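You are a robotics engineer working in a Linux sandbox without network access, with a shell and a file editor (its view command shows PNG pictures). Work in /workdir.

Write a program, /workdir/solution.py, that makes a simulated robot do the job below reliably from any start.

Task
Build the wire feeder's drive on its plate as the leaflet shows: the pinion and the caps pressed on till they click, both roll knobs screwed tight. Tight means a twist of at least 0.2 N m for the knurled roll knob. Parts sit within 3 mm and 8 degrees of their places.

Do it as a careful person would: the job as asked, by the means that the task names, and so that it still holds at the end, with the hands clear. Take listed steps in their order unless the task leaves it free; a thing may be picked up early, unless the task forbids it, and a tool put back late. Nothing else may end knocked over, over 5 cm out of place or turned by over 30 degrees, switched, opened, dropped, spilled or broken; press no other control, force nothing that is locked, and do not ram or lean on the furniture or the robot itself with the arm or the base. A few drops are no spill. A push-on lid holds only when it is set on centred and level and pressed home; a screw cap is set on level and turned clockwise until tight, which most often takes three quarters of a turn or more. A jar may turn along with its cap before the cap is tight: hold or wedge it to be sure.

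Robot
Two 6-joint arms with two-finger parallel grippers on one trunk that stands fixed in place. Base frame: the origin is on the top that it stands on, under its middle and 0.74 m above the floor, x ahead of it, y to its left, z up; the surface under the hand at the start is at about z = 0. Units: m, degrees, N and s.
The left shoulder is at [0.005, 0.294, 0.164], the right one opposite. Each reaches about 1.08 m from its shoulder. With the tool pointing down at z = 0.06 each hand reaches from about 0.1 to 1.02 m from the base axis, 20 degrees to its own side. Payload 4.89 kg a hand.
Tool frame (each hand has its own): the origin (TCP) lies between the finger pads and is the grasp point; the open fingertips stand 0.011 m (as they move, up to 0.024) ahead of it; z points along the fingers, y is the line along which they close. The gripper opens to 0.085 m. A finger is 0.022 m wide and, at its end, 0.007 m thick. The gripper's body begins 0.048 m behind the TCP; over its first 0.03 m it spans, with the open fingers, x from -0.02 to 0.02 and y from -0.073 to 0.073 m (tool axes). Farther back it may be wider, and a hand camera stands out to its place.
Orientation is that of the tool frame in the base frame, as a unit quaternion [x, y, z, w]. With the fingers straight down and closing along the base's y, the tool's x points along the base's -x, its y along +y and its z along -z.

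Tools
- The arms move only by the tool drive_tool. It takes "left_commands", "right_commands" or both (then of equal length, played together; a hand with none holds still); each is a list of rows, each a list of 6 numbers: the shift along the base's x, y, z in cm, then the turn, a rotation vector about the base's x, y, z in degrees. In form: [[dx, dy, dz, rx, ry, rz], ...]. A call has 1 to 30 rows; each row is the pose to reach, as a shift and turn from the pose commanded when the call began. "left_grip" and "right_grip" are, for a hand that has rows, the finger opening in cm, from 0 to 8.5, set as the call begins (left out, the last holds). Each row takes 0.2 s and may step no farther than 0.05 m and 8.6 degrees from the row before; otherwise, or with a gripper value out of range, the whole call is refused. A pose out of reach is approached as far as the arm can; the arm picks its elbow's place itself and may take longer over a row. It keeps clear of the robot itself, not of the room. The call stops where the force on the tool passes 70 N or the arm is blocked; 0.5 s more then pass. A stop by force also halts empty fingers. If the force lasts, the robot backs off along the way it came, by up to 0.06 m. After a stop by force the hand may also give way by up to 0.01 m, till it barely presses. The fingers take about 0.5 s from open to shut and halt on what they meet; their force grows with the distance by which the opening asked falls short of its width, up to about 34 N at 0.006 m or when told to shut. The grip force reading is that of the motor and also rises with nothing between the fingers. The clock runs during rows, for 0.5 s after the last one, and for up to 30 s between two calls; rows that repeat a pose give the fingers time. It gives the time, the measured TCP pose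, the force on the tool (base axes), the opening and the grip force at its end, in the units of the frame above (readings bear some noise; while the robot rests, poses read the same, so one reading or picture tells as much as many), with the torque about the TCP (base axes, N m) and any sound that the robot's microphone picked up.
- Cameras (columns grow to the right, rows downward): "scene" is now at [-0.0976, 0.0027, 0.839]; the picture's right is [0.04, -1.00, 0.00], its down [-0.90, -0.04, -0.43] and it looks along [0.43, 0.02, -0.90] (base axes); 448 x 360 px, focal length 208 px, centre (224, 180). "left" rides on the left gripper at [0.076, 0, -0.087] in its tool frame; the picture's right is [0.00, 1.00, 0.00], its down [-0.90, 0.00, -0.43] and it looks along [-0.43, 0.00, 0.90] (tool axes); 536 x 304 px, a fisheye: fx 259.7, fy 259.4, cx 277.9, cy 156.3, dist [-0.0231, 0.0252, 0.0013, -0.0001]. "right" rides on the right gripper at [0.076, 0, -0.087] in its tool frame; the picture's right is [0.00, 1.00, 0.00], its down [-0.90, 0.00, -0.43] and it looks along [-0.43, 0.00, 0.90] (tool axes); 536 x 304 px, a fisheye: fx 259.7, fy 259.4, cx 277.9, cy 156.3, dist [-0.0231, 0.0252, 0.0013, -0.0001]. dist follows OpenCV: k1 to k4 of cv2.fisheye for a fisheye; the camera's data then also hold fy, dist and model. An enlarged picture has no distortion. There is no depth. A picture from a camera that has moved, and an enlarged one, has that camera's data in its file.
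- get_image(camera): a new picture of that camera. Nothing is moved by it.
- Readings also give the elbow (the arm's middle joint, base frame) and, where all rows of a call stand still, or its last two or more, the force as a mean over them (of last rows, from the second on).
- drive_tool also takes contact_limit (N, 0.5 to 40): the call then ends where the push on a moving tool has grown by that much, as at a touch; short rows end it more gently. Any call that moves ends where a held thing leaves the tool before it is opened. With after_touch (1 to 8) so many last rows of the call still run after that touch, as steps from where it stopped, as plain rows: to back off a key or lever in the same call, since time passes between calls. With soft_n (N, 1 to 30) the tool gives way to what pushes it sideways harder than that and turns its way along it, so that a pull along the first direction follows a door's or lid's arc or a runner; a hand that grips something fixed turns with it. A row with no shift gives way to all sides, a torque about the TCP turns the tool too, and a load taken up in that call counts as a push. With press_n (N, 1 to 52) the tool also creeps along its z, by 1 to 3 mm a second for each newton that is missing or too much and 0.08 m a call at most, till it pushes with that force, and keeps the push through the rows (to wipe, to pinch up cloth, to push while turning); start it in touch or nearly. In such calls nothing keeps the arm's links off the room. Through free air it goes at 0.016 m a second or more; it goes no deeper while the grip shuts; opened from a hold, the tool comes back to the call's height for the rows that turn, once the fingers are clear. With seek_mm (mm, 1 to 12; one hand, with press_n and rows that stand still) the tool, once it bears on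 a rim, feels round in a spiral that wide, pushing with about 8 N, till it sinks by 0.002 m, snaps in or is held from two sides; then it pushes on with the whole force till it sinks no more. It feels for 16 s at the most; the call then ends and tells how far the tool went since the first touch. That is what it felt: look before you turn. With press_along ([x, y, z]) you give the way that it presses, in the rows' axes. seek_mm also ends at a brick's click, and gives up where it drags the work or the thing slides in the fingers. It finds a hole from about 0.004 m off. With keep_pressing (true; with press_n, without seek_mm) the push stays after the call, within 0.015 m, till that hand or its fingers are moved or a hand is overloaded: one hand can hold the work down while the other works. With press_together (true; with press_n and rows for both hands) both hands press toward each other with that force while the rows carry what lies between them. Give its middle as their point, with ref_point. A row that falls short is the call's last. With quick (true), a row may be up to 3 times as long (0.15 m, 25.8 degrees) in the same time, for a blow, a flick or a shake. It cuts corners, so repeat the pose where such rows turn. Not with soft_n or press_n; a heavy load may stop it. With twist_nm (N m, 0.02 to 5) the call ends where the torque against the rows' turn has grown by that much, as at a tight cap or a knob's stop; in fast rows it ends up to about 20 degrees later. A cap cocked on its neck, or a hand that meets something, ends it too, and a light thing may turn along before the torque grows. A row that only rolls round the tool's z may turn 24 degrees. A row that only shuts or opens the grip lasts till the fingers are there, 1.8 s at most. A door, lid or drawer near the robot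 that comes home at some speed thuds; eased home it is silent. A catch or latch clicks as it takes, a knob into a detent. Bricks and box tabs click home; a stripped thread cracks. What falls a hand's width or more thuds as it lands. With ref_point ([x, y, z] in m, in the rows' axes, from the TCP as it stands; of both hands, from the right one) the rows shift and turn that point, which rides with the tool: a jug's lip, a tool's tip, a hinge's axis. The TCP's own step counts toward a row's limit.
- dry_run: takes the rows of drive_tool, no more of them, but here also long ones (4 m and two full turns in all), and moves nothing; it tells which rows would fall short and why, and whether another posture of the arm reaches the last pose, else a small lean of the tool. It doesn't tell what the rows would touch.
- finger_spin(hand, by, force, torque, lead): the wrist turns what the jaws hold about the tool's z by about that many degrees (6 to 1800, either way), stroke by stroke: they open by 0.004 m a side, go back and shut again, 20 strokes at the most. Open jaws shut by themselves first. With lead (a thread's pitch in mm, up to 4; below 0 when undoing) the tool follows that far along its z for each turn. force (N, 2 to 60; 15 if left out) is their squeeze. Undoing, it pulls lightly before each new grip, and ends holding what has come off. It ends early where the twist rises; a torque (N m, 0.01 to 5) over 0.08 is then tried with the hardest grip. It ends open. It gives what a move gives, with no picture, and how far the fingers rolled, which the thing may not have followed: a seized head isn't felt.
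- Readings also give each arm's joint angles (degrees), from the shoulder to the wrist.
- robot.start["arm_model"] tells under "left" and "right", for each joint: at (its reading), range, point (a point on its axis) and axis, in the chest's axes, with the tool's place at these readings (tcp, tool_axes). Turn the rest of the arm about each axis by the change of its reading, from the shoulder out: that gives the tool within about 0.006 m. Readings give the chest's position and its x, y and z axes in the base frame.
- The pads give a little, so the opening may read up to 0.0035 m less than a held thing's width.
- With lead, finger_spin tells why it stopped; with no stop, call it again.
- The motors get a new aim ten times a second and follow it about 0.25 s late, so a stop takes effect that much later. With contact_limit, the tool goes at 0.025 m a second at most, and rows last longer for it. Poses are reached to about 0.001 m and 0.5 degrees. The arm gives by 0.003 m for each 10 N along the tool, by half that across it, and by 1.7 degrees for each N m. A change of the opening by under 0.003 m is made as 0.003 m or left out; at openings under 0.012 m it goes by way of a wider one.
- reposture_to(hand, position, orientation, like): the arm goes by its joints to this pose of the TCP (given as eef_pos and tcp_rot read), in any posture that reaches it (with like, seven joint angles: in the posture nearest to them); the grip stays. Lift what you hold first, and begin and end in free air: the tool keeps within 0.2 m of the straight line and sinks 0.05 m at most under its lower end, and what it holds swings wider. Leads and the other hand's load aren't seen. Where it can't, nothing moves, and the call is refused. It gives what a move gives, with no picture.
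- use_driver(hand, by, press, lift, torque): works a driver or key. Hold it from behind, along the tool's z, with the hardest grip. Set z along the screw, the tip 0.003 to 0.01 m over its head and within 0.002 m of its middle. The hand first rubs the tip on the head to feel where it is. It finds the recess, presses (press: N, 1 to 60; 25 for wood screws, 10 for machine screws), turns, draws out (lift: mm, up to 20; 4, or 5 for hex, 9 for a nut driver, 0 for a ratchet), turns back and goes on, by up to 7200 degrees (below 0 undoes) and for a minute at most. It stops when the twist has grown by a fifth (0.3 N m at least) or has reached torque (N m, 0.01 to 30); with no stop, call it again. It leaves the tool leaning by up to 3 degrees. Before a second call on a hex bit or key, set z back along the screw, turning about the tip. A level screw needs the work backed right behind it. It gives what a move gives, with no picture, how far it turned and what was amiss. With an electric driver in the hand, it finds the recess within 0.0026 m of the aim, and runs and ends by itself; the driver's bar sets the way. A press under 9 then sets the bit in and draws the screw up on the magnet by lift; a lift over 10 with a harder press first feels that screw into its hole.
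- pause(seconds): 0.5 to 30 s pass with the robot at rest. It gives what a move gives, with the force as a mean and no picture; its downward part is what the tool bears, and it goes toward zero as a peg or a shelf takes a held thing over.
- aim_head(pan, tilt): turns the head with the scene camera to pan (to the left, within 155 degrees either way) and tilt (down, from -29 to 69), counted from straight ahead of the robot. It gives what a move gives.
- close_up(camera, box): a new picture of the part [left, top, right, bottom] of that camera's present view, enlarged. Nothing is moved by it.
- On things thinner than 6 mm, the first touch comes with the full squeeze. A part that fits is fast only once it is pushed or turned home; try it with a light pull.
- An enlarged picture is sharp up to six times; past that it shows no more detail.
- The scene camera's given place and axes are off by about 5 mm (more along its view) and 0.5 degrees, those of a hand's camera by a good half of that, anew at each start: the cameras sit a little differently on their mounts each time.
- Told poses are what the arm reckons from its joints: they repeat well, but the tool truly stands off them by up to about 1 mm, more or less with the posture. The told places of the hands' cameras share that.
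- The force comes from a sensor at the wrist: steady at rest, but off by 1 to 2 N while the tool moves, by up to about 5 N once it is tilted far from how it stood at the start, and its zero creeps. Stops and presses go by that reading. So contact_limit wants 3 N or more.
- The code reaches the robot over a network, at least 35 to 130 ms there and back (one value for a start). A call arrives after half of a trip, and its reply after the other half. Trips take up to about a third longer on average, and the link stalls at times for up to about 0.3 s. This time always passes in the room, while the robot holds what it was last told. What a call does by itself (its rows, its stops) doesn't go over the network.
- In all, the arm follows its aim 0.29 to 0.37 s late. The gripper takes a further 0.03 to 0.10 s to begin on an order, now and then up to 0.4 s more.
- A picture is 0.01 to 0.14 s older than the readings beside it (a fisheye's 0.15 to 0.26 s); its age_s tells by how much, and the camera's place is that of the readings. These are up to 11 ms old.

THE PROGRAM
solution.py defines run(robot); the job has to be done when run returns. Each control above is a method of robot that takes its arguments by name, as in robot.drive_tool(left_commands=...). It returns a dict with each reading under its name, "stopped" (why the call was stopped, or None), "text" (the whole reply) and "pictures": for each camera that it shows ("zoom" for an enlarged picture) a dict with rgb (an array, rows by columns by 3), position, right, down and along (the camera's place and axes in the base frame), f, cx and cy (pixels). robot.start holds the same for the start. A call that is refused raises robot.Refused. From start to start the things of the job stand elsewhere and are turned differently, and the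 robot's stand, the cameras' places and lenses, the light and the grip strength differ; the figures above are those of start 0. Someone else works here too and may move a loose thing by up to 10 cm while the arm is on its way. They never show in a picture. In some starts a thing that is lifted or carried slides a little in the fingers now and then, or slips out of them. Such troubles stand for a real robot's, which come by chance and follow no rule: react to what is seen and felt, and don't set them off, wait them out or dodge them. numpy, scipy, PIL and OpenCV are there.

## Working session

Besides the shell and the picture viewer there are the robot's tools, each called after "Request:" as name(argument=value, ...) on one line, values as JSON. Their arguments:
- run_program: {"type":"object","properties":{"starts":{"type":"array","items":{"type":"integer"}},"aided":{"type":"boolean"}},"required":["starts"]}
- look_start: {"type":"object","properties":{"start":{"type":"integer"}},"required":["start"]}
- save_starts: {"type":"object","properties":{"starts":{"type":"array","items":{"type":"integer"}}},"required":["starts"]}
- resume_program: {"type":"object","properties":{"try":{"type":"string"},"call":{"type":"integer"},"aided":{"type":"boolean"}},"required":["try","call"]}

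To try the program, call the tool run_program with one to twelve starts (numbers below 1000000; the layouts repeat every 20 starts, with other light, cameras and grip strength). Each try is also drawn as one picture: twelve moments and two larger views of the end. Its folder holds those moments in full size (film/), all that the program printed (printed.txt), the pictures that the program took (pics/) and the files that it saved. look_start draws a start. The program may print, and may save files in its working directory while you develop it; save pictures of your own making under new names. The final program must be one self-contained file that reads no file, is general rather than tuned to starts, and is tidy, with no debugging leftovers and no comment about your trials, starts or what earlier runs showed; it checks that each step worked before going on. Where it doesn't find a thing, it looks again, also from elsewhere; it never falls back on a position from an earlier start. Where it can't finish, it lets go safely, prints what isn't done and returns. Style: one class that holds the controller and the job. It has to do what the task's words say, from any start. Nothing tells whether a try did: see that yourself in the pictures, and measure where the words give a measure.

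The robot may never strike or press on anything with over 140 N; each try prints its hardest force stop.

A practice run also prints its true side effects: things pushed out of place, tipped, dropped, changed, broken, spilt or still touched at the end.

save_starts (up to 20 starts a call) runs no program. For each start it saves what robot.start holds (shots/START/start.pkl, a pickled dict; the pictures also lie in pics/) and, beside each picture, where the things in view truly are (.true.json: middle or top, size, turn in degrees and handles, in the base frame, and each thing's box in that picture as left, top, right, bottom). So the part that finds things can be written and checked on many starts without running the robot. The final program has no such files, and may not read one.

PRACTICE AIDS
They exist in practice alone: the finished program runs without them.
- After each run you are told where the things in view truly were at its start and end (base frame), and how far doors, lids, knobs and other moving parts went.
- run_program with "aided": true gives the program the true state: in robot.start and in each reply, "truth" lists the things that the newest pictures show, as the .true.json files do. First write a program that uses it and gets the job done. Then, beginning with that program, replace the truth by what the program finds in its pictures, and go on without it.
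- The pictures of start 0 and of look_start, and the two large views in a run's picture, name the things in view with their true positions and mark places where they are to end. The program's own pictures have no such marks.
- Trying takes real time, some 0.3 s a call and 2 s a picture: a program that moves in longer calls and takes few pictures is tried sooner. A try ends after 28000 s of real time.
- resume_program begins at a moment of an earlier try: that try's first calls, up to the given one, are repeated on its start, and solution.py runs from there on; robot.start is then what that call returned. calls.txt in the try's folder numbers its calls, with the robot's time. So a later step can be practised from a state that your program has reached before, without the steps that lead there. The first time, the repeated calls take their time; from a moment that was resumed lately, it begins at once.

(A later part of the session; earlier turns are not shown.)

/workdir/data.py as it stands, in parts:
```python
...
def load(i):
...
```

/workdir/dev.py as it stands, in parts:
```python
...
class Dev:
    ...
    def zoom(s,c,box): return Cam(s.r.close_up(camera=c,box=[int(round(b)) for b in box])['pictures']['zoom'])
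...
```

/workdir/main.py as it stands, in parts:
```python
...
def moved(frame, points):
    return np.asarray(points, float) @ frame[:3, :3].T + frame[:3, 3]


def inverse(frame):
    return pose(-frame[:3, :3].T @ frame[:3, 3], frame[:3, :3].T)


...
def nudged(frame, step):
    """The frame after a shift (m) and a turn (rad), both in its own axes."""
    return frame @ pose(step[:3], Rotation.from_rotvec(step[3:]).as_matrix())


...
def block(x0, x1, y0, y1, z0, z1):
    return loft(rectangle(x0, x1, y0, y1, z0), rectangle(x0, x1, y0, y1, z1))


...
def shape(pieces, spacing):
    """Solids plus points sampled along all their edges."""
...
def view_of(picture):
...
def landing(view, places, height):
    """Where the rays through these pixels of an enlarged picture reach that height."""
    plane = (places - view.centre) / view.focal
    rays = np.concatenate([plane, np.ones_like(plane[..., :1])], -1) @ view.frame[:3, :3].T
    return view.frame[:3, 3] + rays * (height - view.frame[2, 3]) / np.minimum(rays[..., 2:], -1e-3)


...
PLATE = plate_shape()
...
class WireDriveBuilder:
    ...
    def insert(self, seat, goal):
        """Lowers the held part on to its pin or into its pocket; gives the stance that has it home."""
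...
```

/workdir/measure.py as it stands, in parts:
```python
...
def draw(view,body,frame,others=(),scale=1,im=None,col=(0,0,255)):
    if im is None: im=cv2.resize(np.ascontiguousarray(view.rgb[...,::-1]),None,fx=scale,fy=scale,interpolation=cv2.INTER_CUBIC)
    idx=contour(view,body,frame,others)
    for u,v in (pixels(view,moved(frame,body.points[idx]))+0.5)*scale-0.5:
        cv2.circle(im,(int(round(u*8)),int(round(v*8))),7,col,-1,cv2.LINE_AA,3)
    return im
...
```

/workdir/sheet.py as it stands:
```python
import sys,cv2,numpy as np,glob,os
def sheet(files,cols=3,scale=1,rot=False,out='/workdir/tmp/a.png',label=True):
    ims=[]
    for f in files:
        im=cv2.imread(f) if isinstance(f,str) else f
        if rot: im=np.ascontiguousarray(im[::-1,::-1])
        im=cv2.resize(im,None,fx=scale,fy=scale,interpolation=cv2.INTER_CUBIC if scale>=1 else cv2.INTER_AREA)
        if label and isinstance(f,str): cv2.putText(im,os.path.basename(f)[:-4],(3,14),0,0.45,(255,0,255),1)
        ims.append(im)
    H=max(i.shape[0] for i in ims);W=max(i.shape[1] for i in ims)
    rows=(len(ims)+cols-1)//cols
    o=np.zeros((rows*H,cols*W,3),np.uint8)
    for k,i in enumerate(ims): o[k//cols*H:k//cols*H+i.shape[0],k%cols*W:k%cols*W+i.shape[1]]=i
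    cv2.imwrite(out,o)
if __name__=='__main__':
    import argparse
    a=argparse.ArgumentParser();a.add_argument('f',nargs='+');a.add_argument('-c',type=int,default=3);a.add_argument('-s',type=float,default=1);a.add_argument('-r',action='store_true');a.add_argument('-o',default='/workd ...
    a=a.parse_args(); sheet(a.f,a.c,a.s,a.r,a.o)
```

```bash
cd /workdir && grep -A45 "SEAT 3" runs/016_start2/log.txt | cut -c1-220; grep -A22 "SEAT 1" runs/016_start7/log.txt | cut -c1-220
```

```text
 158.2   214 SEAT 3 outlet guide
 161.8   219   look_at ('right', [214.0, -388.4, 12.9], 16, 0)
 161.8   219   plan_fitting (None, np.float64(0.71))
 161.8   220   reaches ('NO', [[219.6, -395.2, 37.8, -61.0, -40.0]])
 161.8   220   reaches ('NO', [[221.1, -397.8, 36.1, -61.0, -50.0]])
 161.8   221   reaches ('NO', [[215.0, -399.9, 36.1, -81.0, -50.0]])
 161.8   221   plan_moving (([215.0, -366.0, 37.8, 79.0, -40.0], 8.0),)
 166.7   226     locate pick o10 q 0.86 shift [0.6, -1.0, -0.0] yaw 1.0 tilt 0.0 truth ([0.0, -0.0, 0.1], 0)
 171.3   230   feel_down (-1.2, 0.0261)
 174.1   233   pick 0.0158
 182.7   244   feel_down (3.1, 0.0158)
 185.8   247   set_aside [154.4, -111.7, 83.0, 80.1, -40.1]
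 188.9   250   look_at ('right', [152.7, -134.7, 12.9], 16, 0)
 188.9   251   plan_fitting (([151.8, -128.2, 36.5, 81.0, 0.0], 8.0, 0.016), np.float64(0.64))
 191.7   254     locate pick o11 q 0.91 shift [0.1, -0.4, -0.0] yaw -1.0 tilt 0.0 truth ([-0.6, 0.0, 0.1], 0)
 196.3   258   feel_down (-1.3, 0.0264)
 199.1   261   pick 0.0158
 208.9   274     locate aim o12 q 0.71 shift [0.7, 3.2, -0.0] yaw 1.5 tilt 0.7 truth ([-0.4, -2.6, -2.8], 2)
 208.9   274   aim ([309.3, -182.9, 102.4, -91.7, -0.4], 6.3)
 213.7   280   feel_down (6.7, 0.0158)
 216.0   283   call ('drive_tool', 10, '', None, None, [308.9, -182.4, 109.0], [-1.6, 2.4, 8.6], 0.0158)
 218.3   287     locate aim o13 q 0.80 shift [-0.0, 0.3, -0.0] yaw -0.3 tilt 0.3 truth ([-0.5, -3.4, -2.2], 2)
 218.3   287   aim ([309.2, -183.2, 102.3, -91.4, -0.4], 6.3)
 223.1   291   feel_down (6.9, 0.0158)
 225.4   294   call ('drive_tool', 10, '', None, None, [310.0, -182.9, 109.2], [-2.3, 0.4, 8.6], 0.0158)
 227.7   299     locate aim o14 q 0.74 shift [0.2, 0.2, -0.0] yaw -1.0 tilt 0.5 truth ([-0.5, -2.6, -2.0], 1)
 227.7   299   aim ([309.1, -183.4, 102.5, -90.4, -0.4], 6.4)
 232.5   304   feel_down (6.7, 0.0158)
 241.0   313   call ('drive_tool', 10, 'stopped in row 8 (right hand): it sank and bears again, or is held from two sides; the commanded pose is now the measured one', None, None, [310.0, -180.2, 104.9], [-0.6, -1.1, 1.2
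 245.8   319   call ('drive_tool', 10, 'stopped in row 8 (right hand): it sank and bears again, or is held from two sides; the commanded pose is now the measured one', None, None, [309.6, -181.5, 104.3], [-0.3, 1.2, 0.5]
 247.9   323     locate aim o15 q 0.76 shift [-0.1, 0.1, -0.0] yaw -0.0 tilt 0.4 truth ([-0.6, -3.5, -2.9], 2)
 247.9   323   aim ([309.1, -183.6, 102.3, -90.4, -0.4], 6.3)
 252.8   327   feel_down (7.0, 0.0158)
 262.2   337   call ('drive_tool', 10, 'stopped in row 8 (right hand): it sank and bears again, or is held from two sides; the commanded pose is now the measured one', None, None, [310.0, -180.0, 104.9], [-0.5, -0.7, 1.3
 267.6   343   call ('drive_tool', 10, 'stopped in row 8 (right hand): it sank and bears again, or is held from two sides; the commanded pose is now the measured one', None, None, [308.5, -180.7, 104.9], [0.4, 0.6, 0.5],
 268.6   345   !! insert it does not go on to its place
 279.5   357   feel_down (5.6, 0.0158)
 282.3   360   set_aside [162.0, -127.8, 84.1, 39.8, -0.5]
 283.8   361   let_go 
 286.6   364   look_at ('right', [152.7, -134.7, 12.9], 16, 0)
 286.6   364   plan_fitting (([162.2, -127.1, 36.5, 41.0, 0.0], 8.0, 0.016), np.float64(0.66))
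 289.8   367     locate pick o16 q 0.92 shift [0.2, 0.1, -0.0] yaw -0.9 tilt 0.0 truth ([-0.6, -0.1, 0.1], 0)
 295.0   370   feel_down (-0.8, 0.0257)
 297.8   373   pick 0.0158
 305.8   383     locate aim o17 q 0.75 shift [1.0, 3.5, -0.0] yaw 1.6 tilt 0.1 truth ([-0.2, -3.4, -2.7], 2)
 305.8   383   aim ([309.0, -183.5, 103.1, -91.5, 0.0], 7.1)
 101.6   124 SEAT 1 left roll gear
 104.0   128   look_at ('left', [327.3, 138.0, 5.0], 19, 0)
 104.0   131   plan_fitting (([328.0, 138.4, 25.8, -90.0, 0.0], 4.5, 0.039), np.float64(0.58))
 109.5   135     locate pick o4 q 0.87 shift [0.5, -1.1, -0.1] yaw 3.2 tilt 0.0 truth ([0.5, 0.7, 0.1], 0)
 114.1   139   feel_down (-1.0, 0.0493)
 117.0   143   pick 0.0391
 121.7   152     locate aim o5 q 0.94 shift [0.1, 0.1, -0.1] yaw -0.1 tilt 0.3 truth ([-0.5, 1.1, 0.5], 0)
 121.7   152   aim ([290.0, 37.0, 92.1, -92.8, -0.2], 3.7)
 127.9   161   feel_down (-0.2, 0.0391)
 132.7   168     locate seated o6 q 0.47 shift [0.1, -0.1, -9.0] yaw 0.1 tilt 0.0 truth ([-0.1, 1.3, 8.9], 0)
 132.7   168   seated False
 137.4   172   feel_down (25.1, 0.0)
 139.8   175   call ('drive_tool', 15, '', None, None, [290.4, 36.5, 122.2], [-2.4, 2.6, 13.9], 0.0)
 140.9   176   push 
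 142.1   179     locate seated o7 q 0.46 shift [0.1, -0.0, -9.0] yaw 0.1 tilt 0.0 truth ([-0.1, 1.4, 8.9], 0)
 142.1   179   seated False
 143.3   180   let_go 
 150.3   188   look_at ('right', [308.8, -162.9, 5.0], 18, 0)
 150.3   191   plan_fitting (([307.3, -164.3, 25.8, 40.0, 0.0], 4.5, 0.039), np.float64(0.91))
 154.8   194     locate pick o8 q 0.80 shift [0.5, 0.4, -0.1] yaw 2.2 tilt 0.0 truth ([1.2, -0.1, 0.1], 0)
 159.4   197   feel_down (-0.9, 0.0493)
 162.3   201   pick 0.0384
 167.5   211     locate aim o9 q 0.73 shift [-0.2, 0.4, -0.1] yaw -0.5 tilt 0.4 truth ([0.5, 0.5, 0.4], 0)
```

```bash
cd /workdir && grep -E "SEAT|locate (aim|pick)|!!" runs/016_start2/log.txt | cut -c1-160;  grep -E "SEAT|locate (aim|pick)|!!" runs/016_start7/log.txt | cut -c1-160 | awk '!/aim o[1-9][0-9]/ || 1' | head -50
```

```text
  58.0    76 SEAT 0 motor pinion
  66.3    89     locate pick o1 q 0.90 shift [0.3, -0.6, 0.1] yaw 2.9 tilt 0.0 truth ([0.3, -0.2, 0.0], 0)
  78.6   105     locate aim o2 q 0.85 shift [0.0, 0.7, -0.0] yaw 0.1 tilt 0.3 truth ([0.0, 0.3, -0.0], 0)
  93.3   123 SEAT 1 left roll gear
 101.0   134     locate pick o4 q 0.83 shift [1.3, 0.1, 0.0] yaw 9.3 tilt 0.0 truth ([0.4, -0.7, -0.0], 0)
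 113.4   151     locate aim o5 q 0.80 shift [0.4, 0.4, -0.1] yaw 0.1 tilt 0.4 truth ([0.3, -0.4, 0.2], 1)
 126.3   171 SEAT 2 right roll gear
 133.4   182     locate pick o7 q 0.84 shift [2.1, 0.3, 0.0] yaw 1.7 tilt 0.0 truth ([-1.0, -0.3, -0.0], 0)
 146.0   199     locate aim o8 q 0.79 shift [0.1, -0.4, -0.1] yaw 0.0 tilt 0.4 truth ([-0.1, -0.1, -0.1], 0)
 158.2   214 SEAT 3 outlet guide
 166.7   226     locate pick o10 q 0.86 shift [0.6, -1.0, -0.0] yaw 1.0 tilt 0.0 truth ([0.0, -0.0, 0.1], 0)
 191.7   254     locate pick o11 q 0.91 shift [0.1, -0.4, -0.0] yaw -1.0 tilt 0.0 truth ([-0.6, 0.0, 0.1], 0)
 208.9   274     locate aim o12 q 0.71 shift [0.7, 3.2, -0.0] yaw 1.5 tilt 0.7 truth ([-0.4, -2.6, -2.8], 2)
 218.3   287     locate aim o13 q 0.80 shift [-0.0, 0.3, -0.0] yaw -0.3 tilt 0.3 truth ([-0.5, -3.4, -2.2], 2)
 227.7   299     locate aim o14 q 0.74 shift [0.2, 0.2, -0.0] yaw -1.0 tilt 0.5 truth ([-0.5, -2.6, -2.0], 1)
 247.9   323     locate aim o15 q 0.76 shift [-0.1, 0.1, -0.0] yaw -0.0 tilt 0.4 truth ([-0.6, -3.5, -2.9], 2)
 268.6   345   !! insert it does not go on to its place
 289.8   367     locate pick o16 q 0.92 shift [0.2, 0.1, -0.0] yaw -0.9 tilt 0.0 truth ([-0.6, -0.1, 0.1], 0)
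 305.8   383     locate aim o17 q 0.75 shift [1.0, 3.5, -0.0] yaw 1.6 tilt 0.1 truth ([-0.2, -3.4, -2.7], 2)
 315.2   395     locate aim o18 q 0.72 shift [-0.1, -1.2, -0.0] yaw -0.2 tilt 0.3 truth ([-0.7, -1.2, -2.4], 3)
 326.9   409     locate aim o19 q 0.74 shift [0.3, 2.0, -0.0] yaw -1.0 tilt 0.2 truth ([-0.6, -3.7, -2.4], 2)
 346.9   431     locate aim o20 q 0.72 shift [-1.1, -0.6, -0.0] yaw -0.6 tilt 0.1 truth ([0.5, -3.4, -2.8], 2)
 369.0   459   !! insert it does not go on to its place
 389.7   480     locate pick o21 q 0.91 shift [0.6, -0.3, -0.0] yaw -1.0 tilt 0.0 truth ([-0.4, 0.0, 0.1], 0)
 405.7   496     locate aim o22 q 0.93 shift [0.4, 1.7, -0.1] yaw 0.4 tilt 0.1 truth ([0.1, -1.0, -0.3], 0)
 416.6   508 SEAT 4 centre guide
 426.8   519     locate pick o24 q 0.83 shift [-0.2, -0.5, -0.0] yaw 0.2 tilt 0.0 truth ([0.8, -0.0, 0.7], 0)
 452.1   543     locate pick o25 q 0.95 shift [0.0, -0.6, -0.0] yaw -0.9 tilt 0.0 truth ([-0.1, -0.2, 0.7], 0)
 465.4   555     locate aim o26 q 0.98 shift [0.0, 0.6, -0.0] yaw -0.2 tilt 0.1 truth ([0.4, -1.2, 0.7], 0)
 476.5   564 SEAT 5 inlet guide
 483.1   572     locate pick o28 q 0.89 shift [0.4, -0.4, -0.0] yaw -0.0 tilt 0.0 truth ([-0.0, 0.0, 0.1], 0)
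 496.1   583     locate aim o29 q 0.86 shift [0.3, -0.3, -0.0] yaw -0.1 tilt 0.0 truth ([-0.2, -0.0, 0.6], 0)
  63.7    77 SEAT 0 motor pinion
  75.5    93     locate pick o1 q 0.90 shift [-0.0, 0.6, -0.0] yaw 2.6 tilt 0.0 truth ([-0.2, 0.9, 0.2], 0)
  89.0   111     locate aim o2 q 0.69 shift [-0.1, -0.5, -0.0] yaw 0.4 tilt 0.3 truth ([0.0, 0.2, 0.1], 0)
 101.6   124 SEAT 1 left roll gear
 109.5   135     locate pick o4 q 0.87 shift [0.5, -1.1, -0.1] yaw 3.2 tilt 0.0 truth ([0.5, 0.7, 0.1], 0)
 121.7   152     locate aim o5 q 0.94 shift [0.1, 0.1, -0.1] yaw -0.1 tilt 0.3 truth ([-0.5, 1.1, 0.5], 0)
 154.8   194     locate pick o8 q 0.80 shift [0.5, 0.4, -0.1] yaw 2.2 tilt 0.0 truth ([1.2, -0.1, 0.1], 0)
 167.5   211     locate aim o9 q 0.73 shift [-0.2, 0.4, -0.1] yaw -0.5 tilt 0.4 truth ([0.5, 0.5, 0.4], 0)
 176.5   227     locate aim o10 q 0.80 shift [-0.4, -0.1, -0.1] yaw -0.1 tilt 0.2 truth ([1.4, 0.4, 0.4], 0)
 189.4   249     locate aim o11 q 0.76 shift [0.3, 0.3, -0.1] yaw -0.4 tilt 0.4 truth ([0.8, -0.3, 1.0], 0)
 202.9   273     locate aim o12 q 0.80 shift [0.2, -0.2, -0.1] yaw 0.3 tilt 0.1 truth ([0.7, -0.3, 0.8], 0)
 214.3   293   !! insert it does not go on to its place
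 233.7   316     locate pick o13 q 0.81 shift [-0.4, 0.8, -0.1] yaw 7.5 tilt 0.0 truth ([1.1, 0.3, 0.1], 0)
 246.4   329     locate aim o14 q 0.73 shift [-0.1, 0.3, -0.1] yaw -0.7 tilt 0.3 truth ([1.2, -0.1, 1.0], 0)
 257.8   344     locate aim o15 q 0.73 shift [-0.7, -0.1, -0.0] yaw -0.2 tilt 0.2 truth ([1.3, -0.1, 0.7], 0)
 269.3   360     locate aim o16 q 0.78 shift [0.3, 0.2, -0.1] yaw 0.4 tilt 0.3 truth ([0.8, 0.2, 0.8], 0)
 283.9   382     locate aim o17 q 0.79 shift [-0.1, 0.1, -0.1] yaw 0.1 tilt 0.3 truth ([1.0, 0.5, 0.9], 0)
 297.5   401   !! insert it does not go on to its place
 317.4   421     locate pick o18 q 0.82 shift [-0.0, 1.1, -0.1] yaw 0.3 tilt 0.0 truth ([1.2, 0.6, 0.1], 0)
 330.1   436     locate aim o19 q 0.78 shift [-0.7, 0.4, -0.1] yaw -0.7 tilt 0.5 truth ([1.4, 0.2, 0.7], 0)
 340.3   454     locate aim o20 q 0.74 shift [0.1, -0.0, -0.0] yaw 0.6 tilt 0.3 truth ([1.1, 0.2, 0.8], 0)
 351.7   471     locate aim o21 q 0.79 shift [0.3, -0.2, -0.1] yaw -0.1 tilt 0.1 truth ([1.2, 0.3, 0.8], 0)
 366.3   493     locate aim o22 q 0.77 shift [-0.4, -0.2, -0.1] yaw -0.7 tilt 0.3 truth ([0.8, 0.8, 0.7], 0)
 379.8   515   !! insert it does not go on to its place
 399.4   539     locate pick o23 q 0.82 shift [0.2, 0.7, -0.1] yaw 0.5 tilt 0.0 truth ([1.3, 0.7, 0.1], 0)
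 412.1   550     locate aim o24 q 0.79 shift [-0.5, 0.1, -0.1] yaw -0.2 tilt 0.1 truth ([1.4, 0.5, 0.2], 0)
 423.5   566     locate aim o25 q 0.67 shift [-0.1, -0.3, -0.1] yaw -0.8 tilt 0.5 truth ([0.8, 0.1, 0.6], 0)
 436.4   582     locate aim o26 q 0.78 shift [0.1, 0.5, -0.1] yaw 0.1 tilt 0.5 truth ([0.8, 0.6, 0.8], 0)
 449.9   605     locate aim o27 q 0.80 shift [0.1, -0.0, -0.1] yaw 0.4 tilt 0.2 truth ([1.4, -0.0, 1.1], 0)
 468.0   640   !! insert it does not go on to its place
 487.4   666     locate pick o28 q 0.83 shift [0.2, 0.6, -0.1] yaw -0.4 tilt 0.0 truth ([1.5, 0.2, 0.1], 0)
 500.1   678     locate aim o29 q 0.63 shift [-0.4, -0.3, -0.1] yaw -1.4 tilt 0.4 truth ([0.7, 1.0, -0.0], 0)
 510.3   694     locate aim o30 q 0.68 shift [0.0, 0.4, -0.1] yaw 0.7 tilt 0.5 truth ([1.2, 0.6, 0.6], 1)
 521.7   713     locate aim o31 q 0.79 shift [0.0, 0.3, -0.1] yaw 0.0 tilt 0.5 truth ([1.2, -0.1, 0.5], 0)
 536.3   735     locate aim o32 q 0.62 shift [-0.3, -0.2, -0.0] yaw -0.8 tilt 0.2 truth ([0.6, 0.0, 0.2], 0)
 548.6   753   !! insert it does not go on to its place
 568.0   777     locate pick o33 q 0.82 shift [-0.0, 1.1, -0.1] yaw 0.9 tilt 0.0 truth ([0.6, -0.3, 0.1], 0)
 580.7   795     locate aim o34 q 0.76 shift [-0.7, 0.1, -0.1] yaw -0.2 tilt 0.3 truth ([1.5, 0.1, -0.1], 0)
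 593.3   815     locate aim o35 q 0.64 shift [0.4, -0.0, -0.0] yaw 0.1 tilt 0.4 truth ([0.7, -0.2, -0.1], 1)
 604.7   833     locate aim o36 q 0.80 shift [-0.1, 0.1, -0.1] yaw -0.4 tilt 0.4 truth ([1.2, -0.1, 0.6], 0)
 619.4   859     locate aim o37 q 0.79 shift [-0.0, -0.3, -0.1] yaw -0.5 tilt 0.4 truth ([0.6, 0.9, 0.1], 0)
 632.9   880   !! insert it does not go on to its place
 652.4   902     locate pick o38 q 0.82 shift [0.1, 0.7, -0.1] yaw -0.0 tilt 0.0 truth ([1.3, 0.4, 0.1], 0)
 665.8   916     locate aim o39 q 0.70 shift [-0.2, 0.2, -0.1] yaw -0.9 tilt 0.2 truth ([1.0, 0.3, 0.6], 0)
 677.5   936     locate aim o40 q 0.75 shift [-0.1, -0.1, -0.1] yaw 0.1 tilt 0.1 truth ([0.2, 0.8, 0.7], 0)
 686.6   954     locate aim o41 q 0.73 shift [0.1, -0.1, -0.1] yaw -0.1 tilt 0.1 truth ([0.7, 0.4, 0.1], 0)
 700.2   976     locate aim o42 q 0.69 shift [-0.4, 0.1, -0.0] yaw -0.3 tilt 0.1 truth ([0.7, 0.8, 0.1], 0)
 713.5   992   !! insert it does not go on to its place
```

```bash
cd /workdir && rm -f tmp/a.png && python sheet.py runs/016_start2/o012_aim.jpg runs/016_start2/o017_aim.jpg runs/016_start5/o011_aim.jpg runs/016_start0/o006_seated.jpg runs/016_start0/o002_aim.jpg runs/016_start0/o008_pick.jpg -c 3
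```

```text
(no output)
```

View /workdir/tmp/a.png

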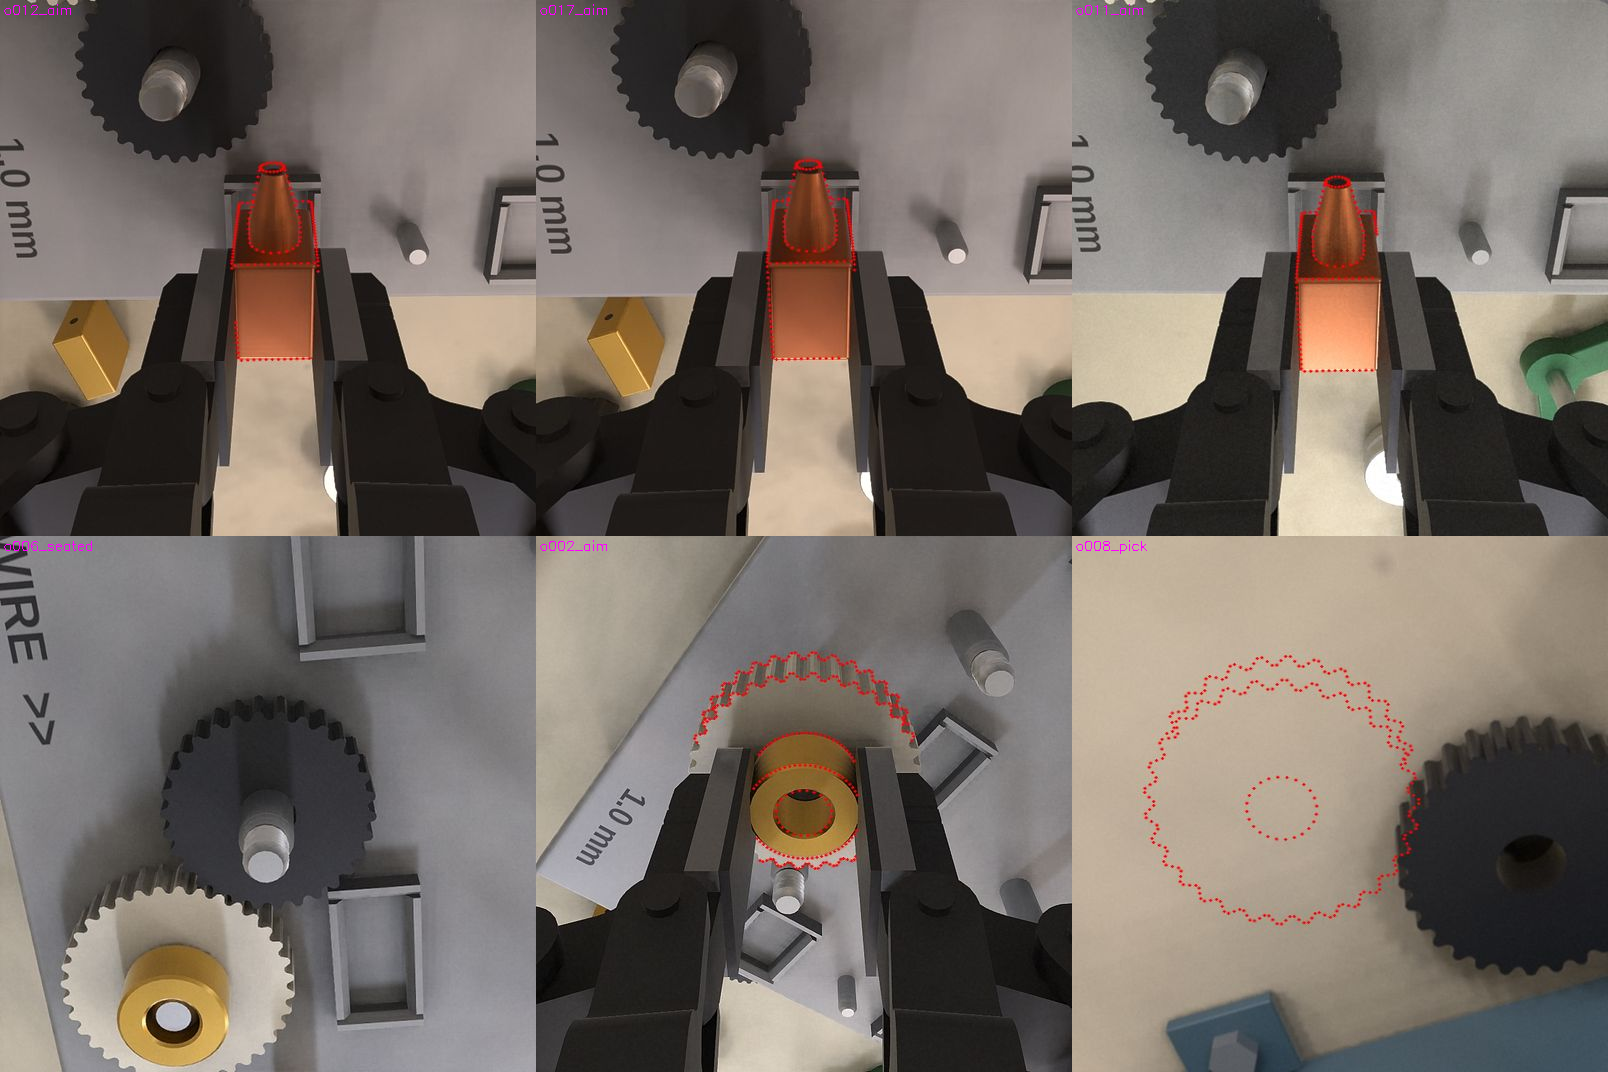

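```bash
cd /workdir && rm -f tmp/a.png && cat > tmp/st.py <<'E'
import sys; sys.path.insert(0,'/workdir')
from main import *
import json,glob,pickle,measure
from sheet import sheet
def lv(f):
    j=json.load(open(f[:-4]+'.json')); j['rgb']=cv2.imread(f)[...,::-1]; return view_of(j)
d=pickle.load(open('runs/016_start0/seat00.pkl','rb'))
fs=sorted(glob.glob('runs/016_start0/pics/*zoom.png'))
print(len(fs)); print(json.load(open(fs[1][:-4]+'.json')))
ims=[]
for f in fs[:10]+fs[29:35]:
    im=cv2.imread(f); cv2.putText(im,f[-12:],(3,14),0,0.5,(255,0,255)); ims.append(im)
sheet(ims,4,0.8)
E
python tmp/st.py
```

```text
269
{'position': [0.3087, 0.0113, 0.3156], 'right': [0.0001, 1.0, -0.002], 'down': [0.9981, -0.0001, 0.061], 'along': [0.061, -0.002, -0.9981], 'f': 570.1, 'cx': 270.4, 'cy': 268.7, 'age_s': 0.209}
```

View /workdir/tmp/a.png

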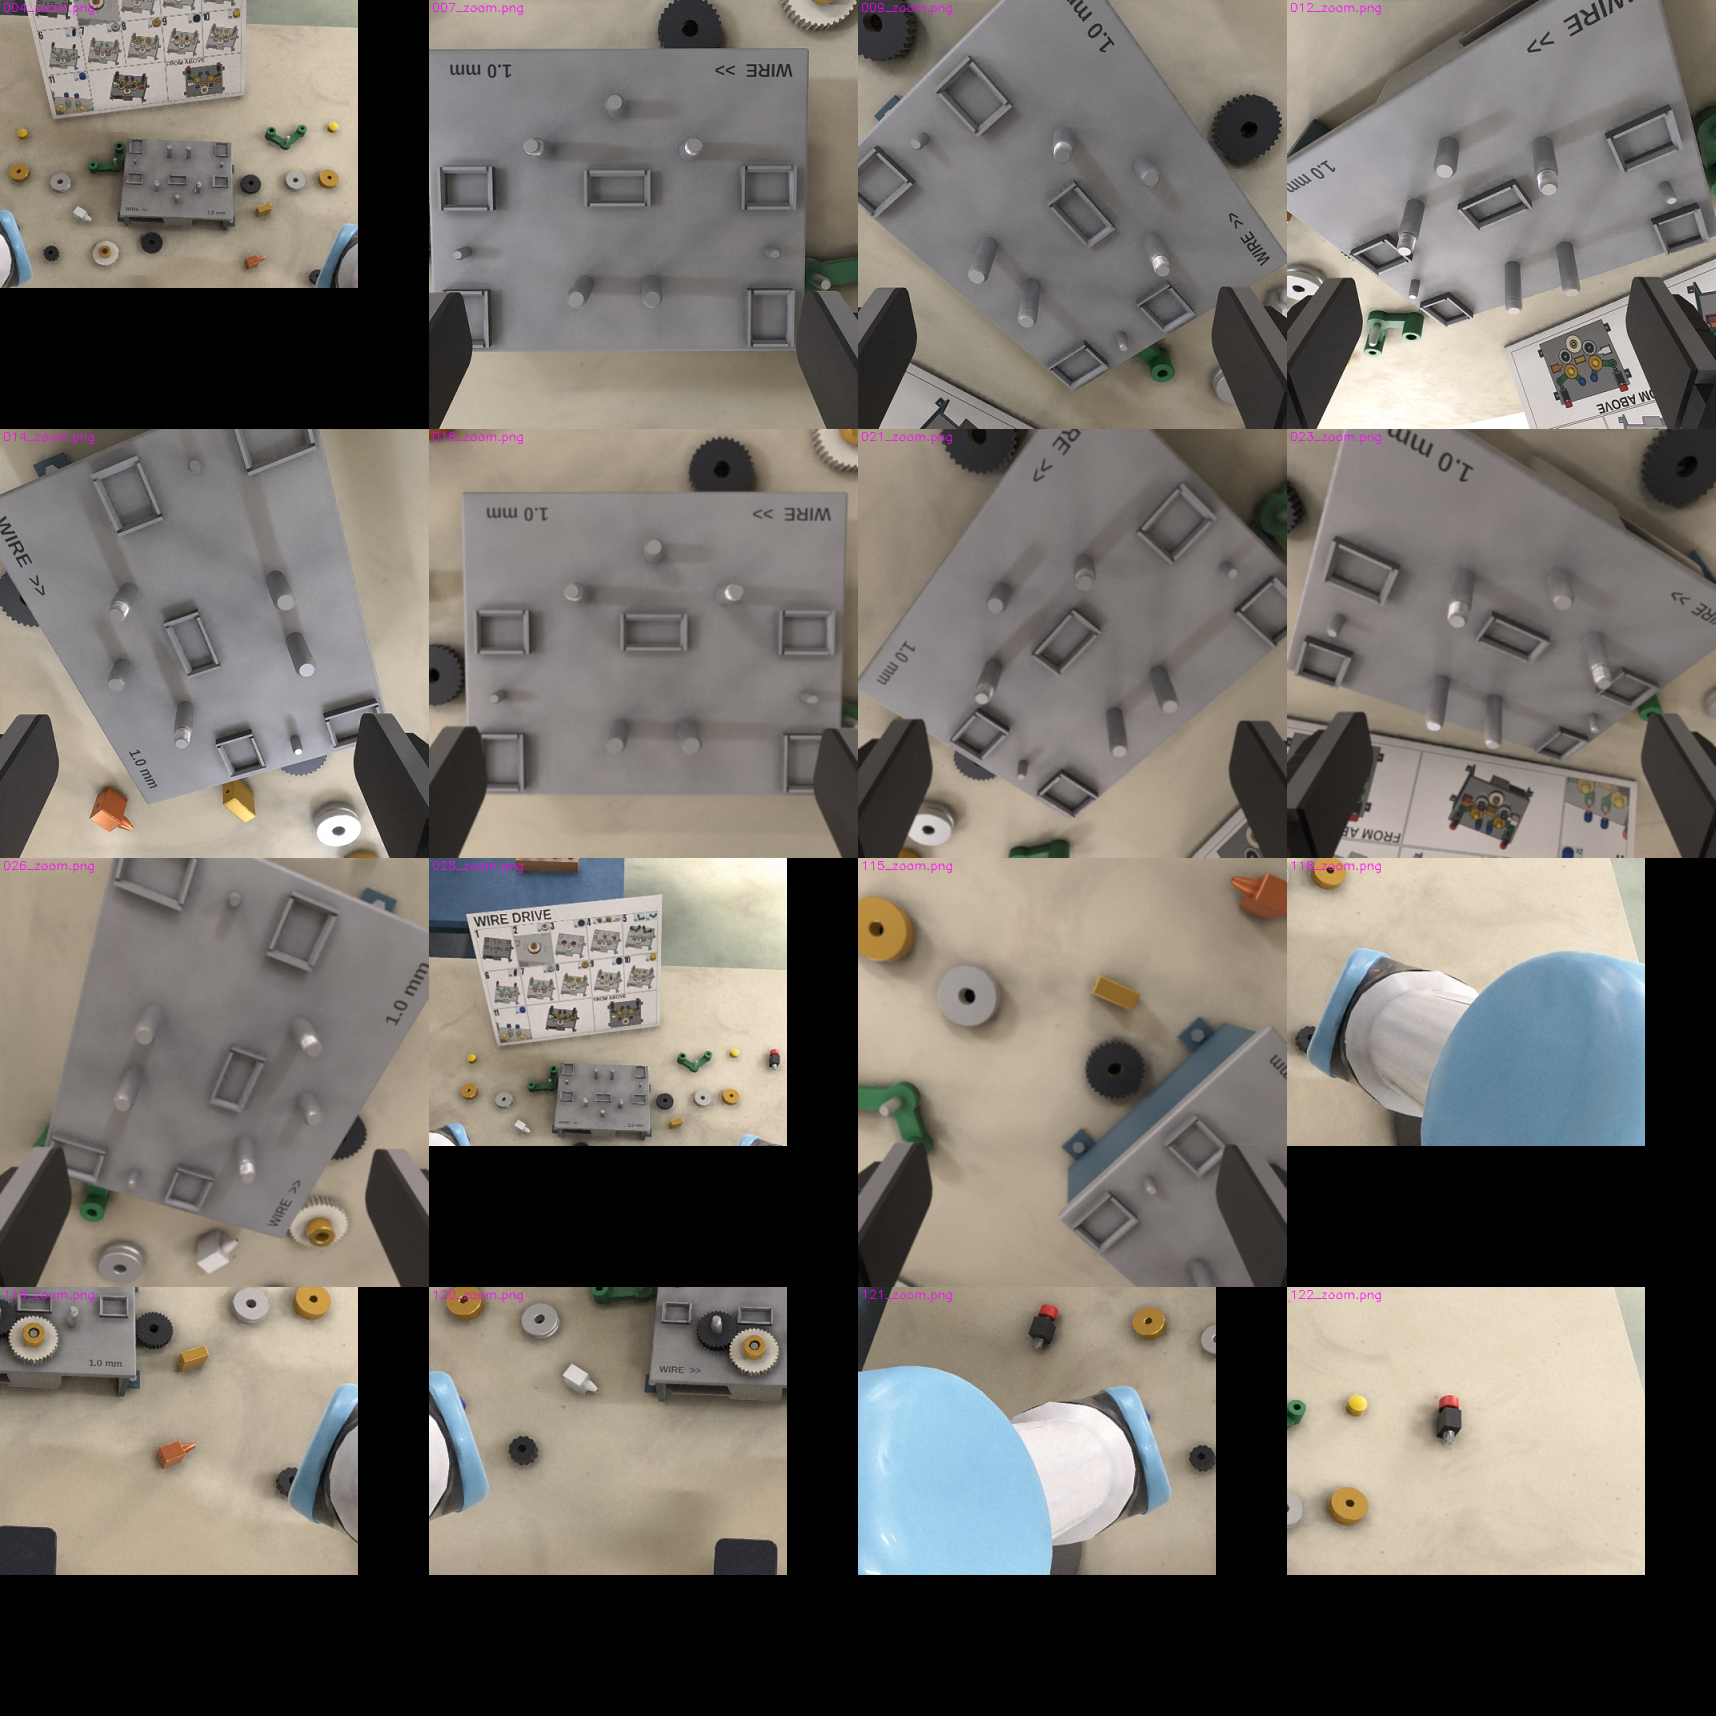

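```bash
cd /workdir && rm -f tmp/a.png && cat > tmp/st.py <<'E'
import sys; sys.path.insert(0,'/workdir')
from main import *
import json,glob,pickle,measure
from sheet import sheet
def lv(f):
    j=json.load(open(f[:-4]+'.json')); j['rgb']=cv2.imread(f)[...,::-1]; return view_of(j)
d=pickle.load(open('runs/016_start0/seat00.pkl','rb'))
pieces=block(-97,97,-76,76,-66,-10)+block(-40,40,-92,-76,-66,-10)
for x in(-1,1):
    for y in(-1,1): pieces+=block(x*97,x*115,y*46,y*66,-66,-61)
S=shape(pieces,3); ims=[]
for n,h in ((115,'right'),(12,'left'),(23,'right'),(119,None),(120,None),(14,'left')):
    v=lv(f'runs/016_start0/pics/{n:03d}_zoom.png')
    v.frame=nudged(v.frame,d['mount_error'][h]) if h else d['scene_error']@v.frame
    pl=d['plate'][h or 'right']
    im=measure.draw(v,S,pl,[(PLATE,pl)],2); ims.append(im)
    if n==115:
        for p in ((405,216),(432,198),(440,220),(262,358),(286,340),(275,360),(300,352)): print(p,(moved(inverse(pl),landing(v,np.array(p,float),0.002))*1000).round())
sheet(ims,3,0.6)
E
python tmp/st.py
```

```text
(405, 216) [115. -53. -64.]
(432, 198) [112. -70. -65.]
(440, 220) [ 99. -65. -65.]
(262, 358) [112.  63. -64.]
(286, 340) [110.  45. -64.]
(275, 360) [106.  59. -64.]
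(300, 352) [ 99.  45. -64.]
```

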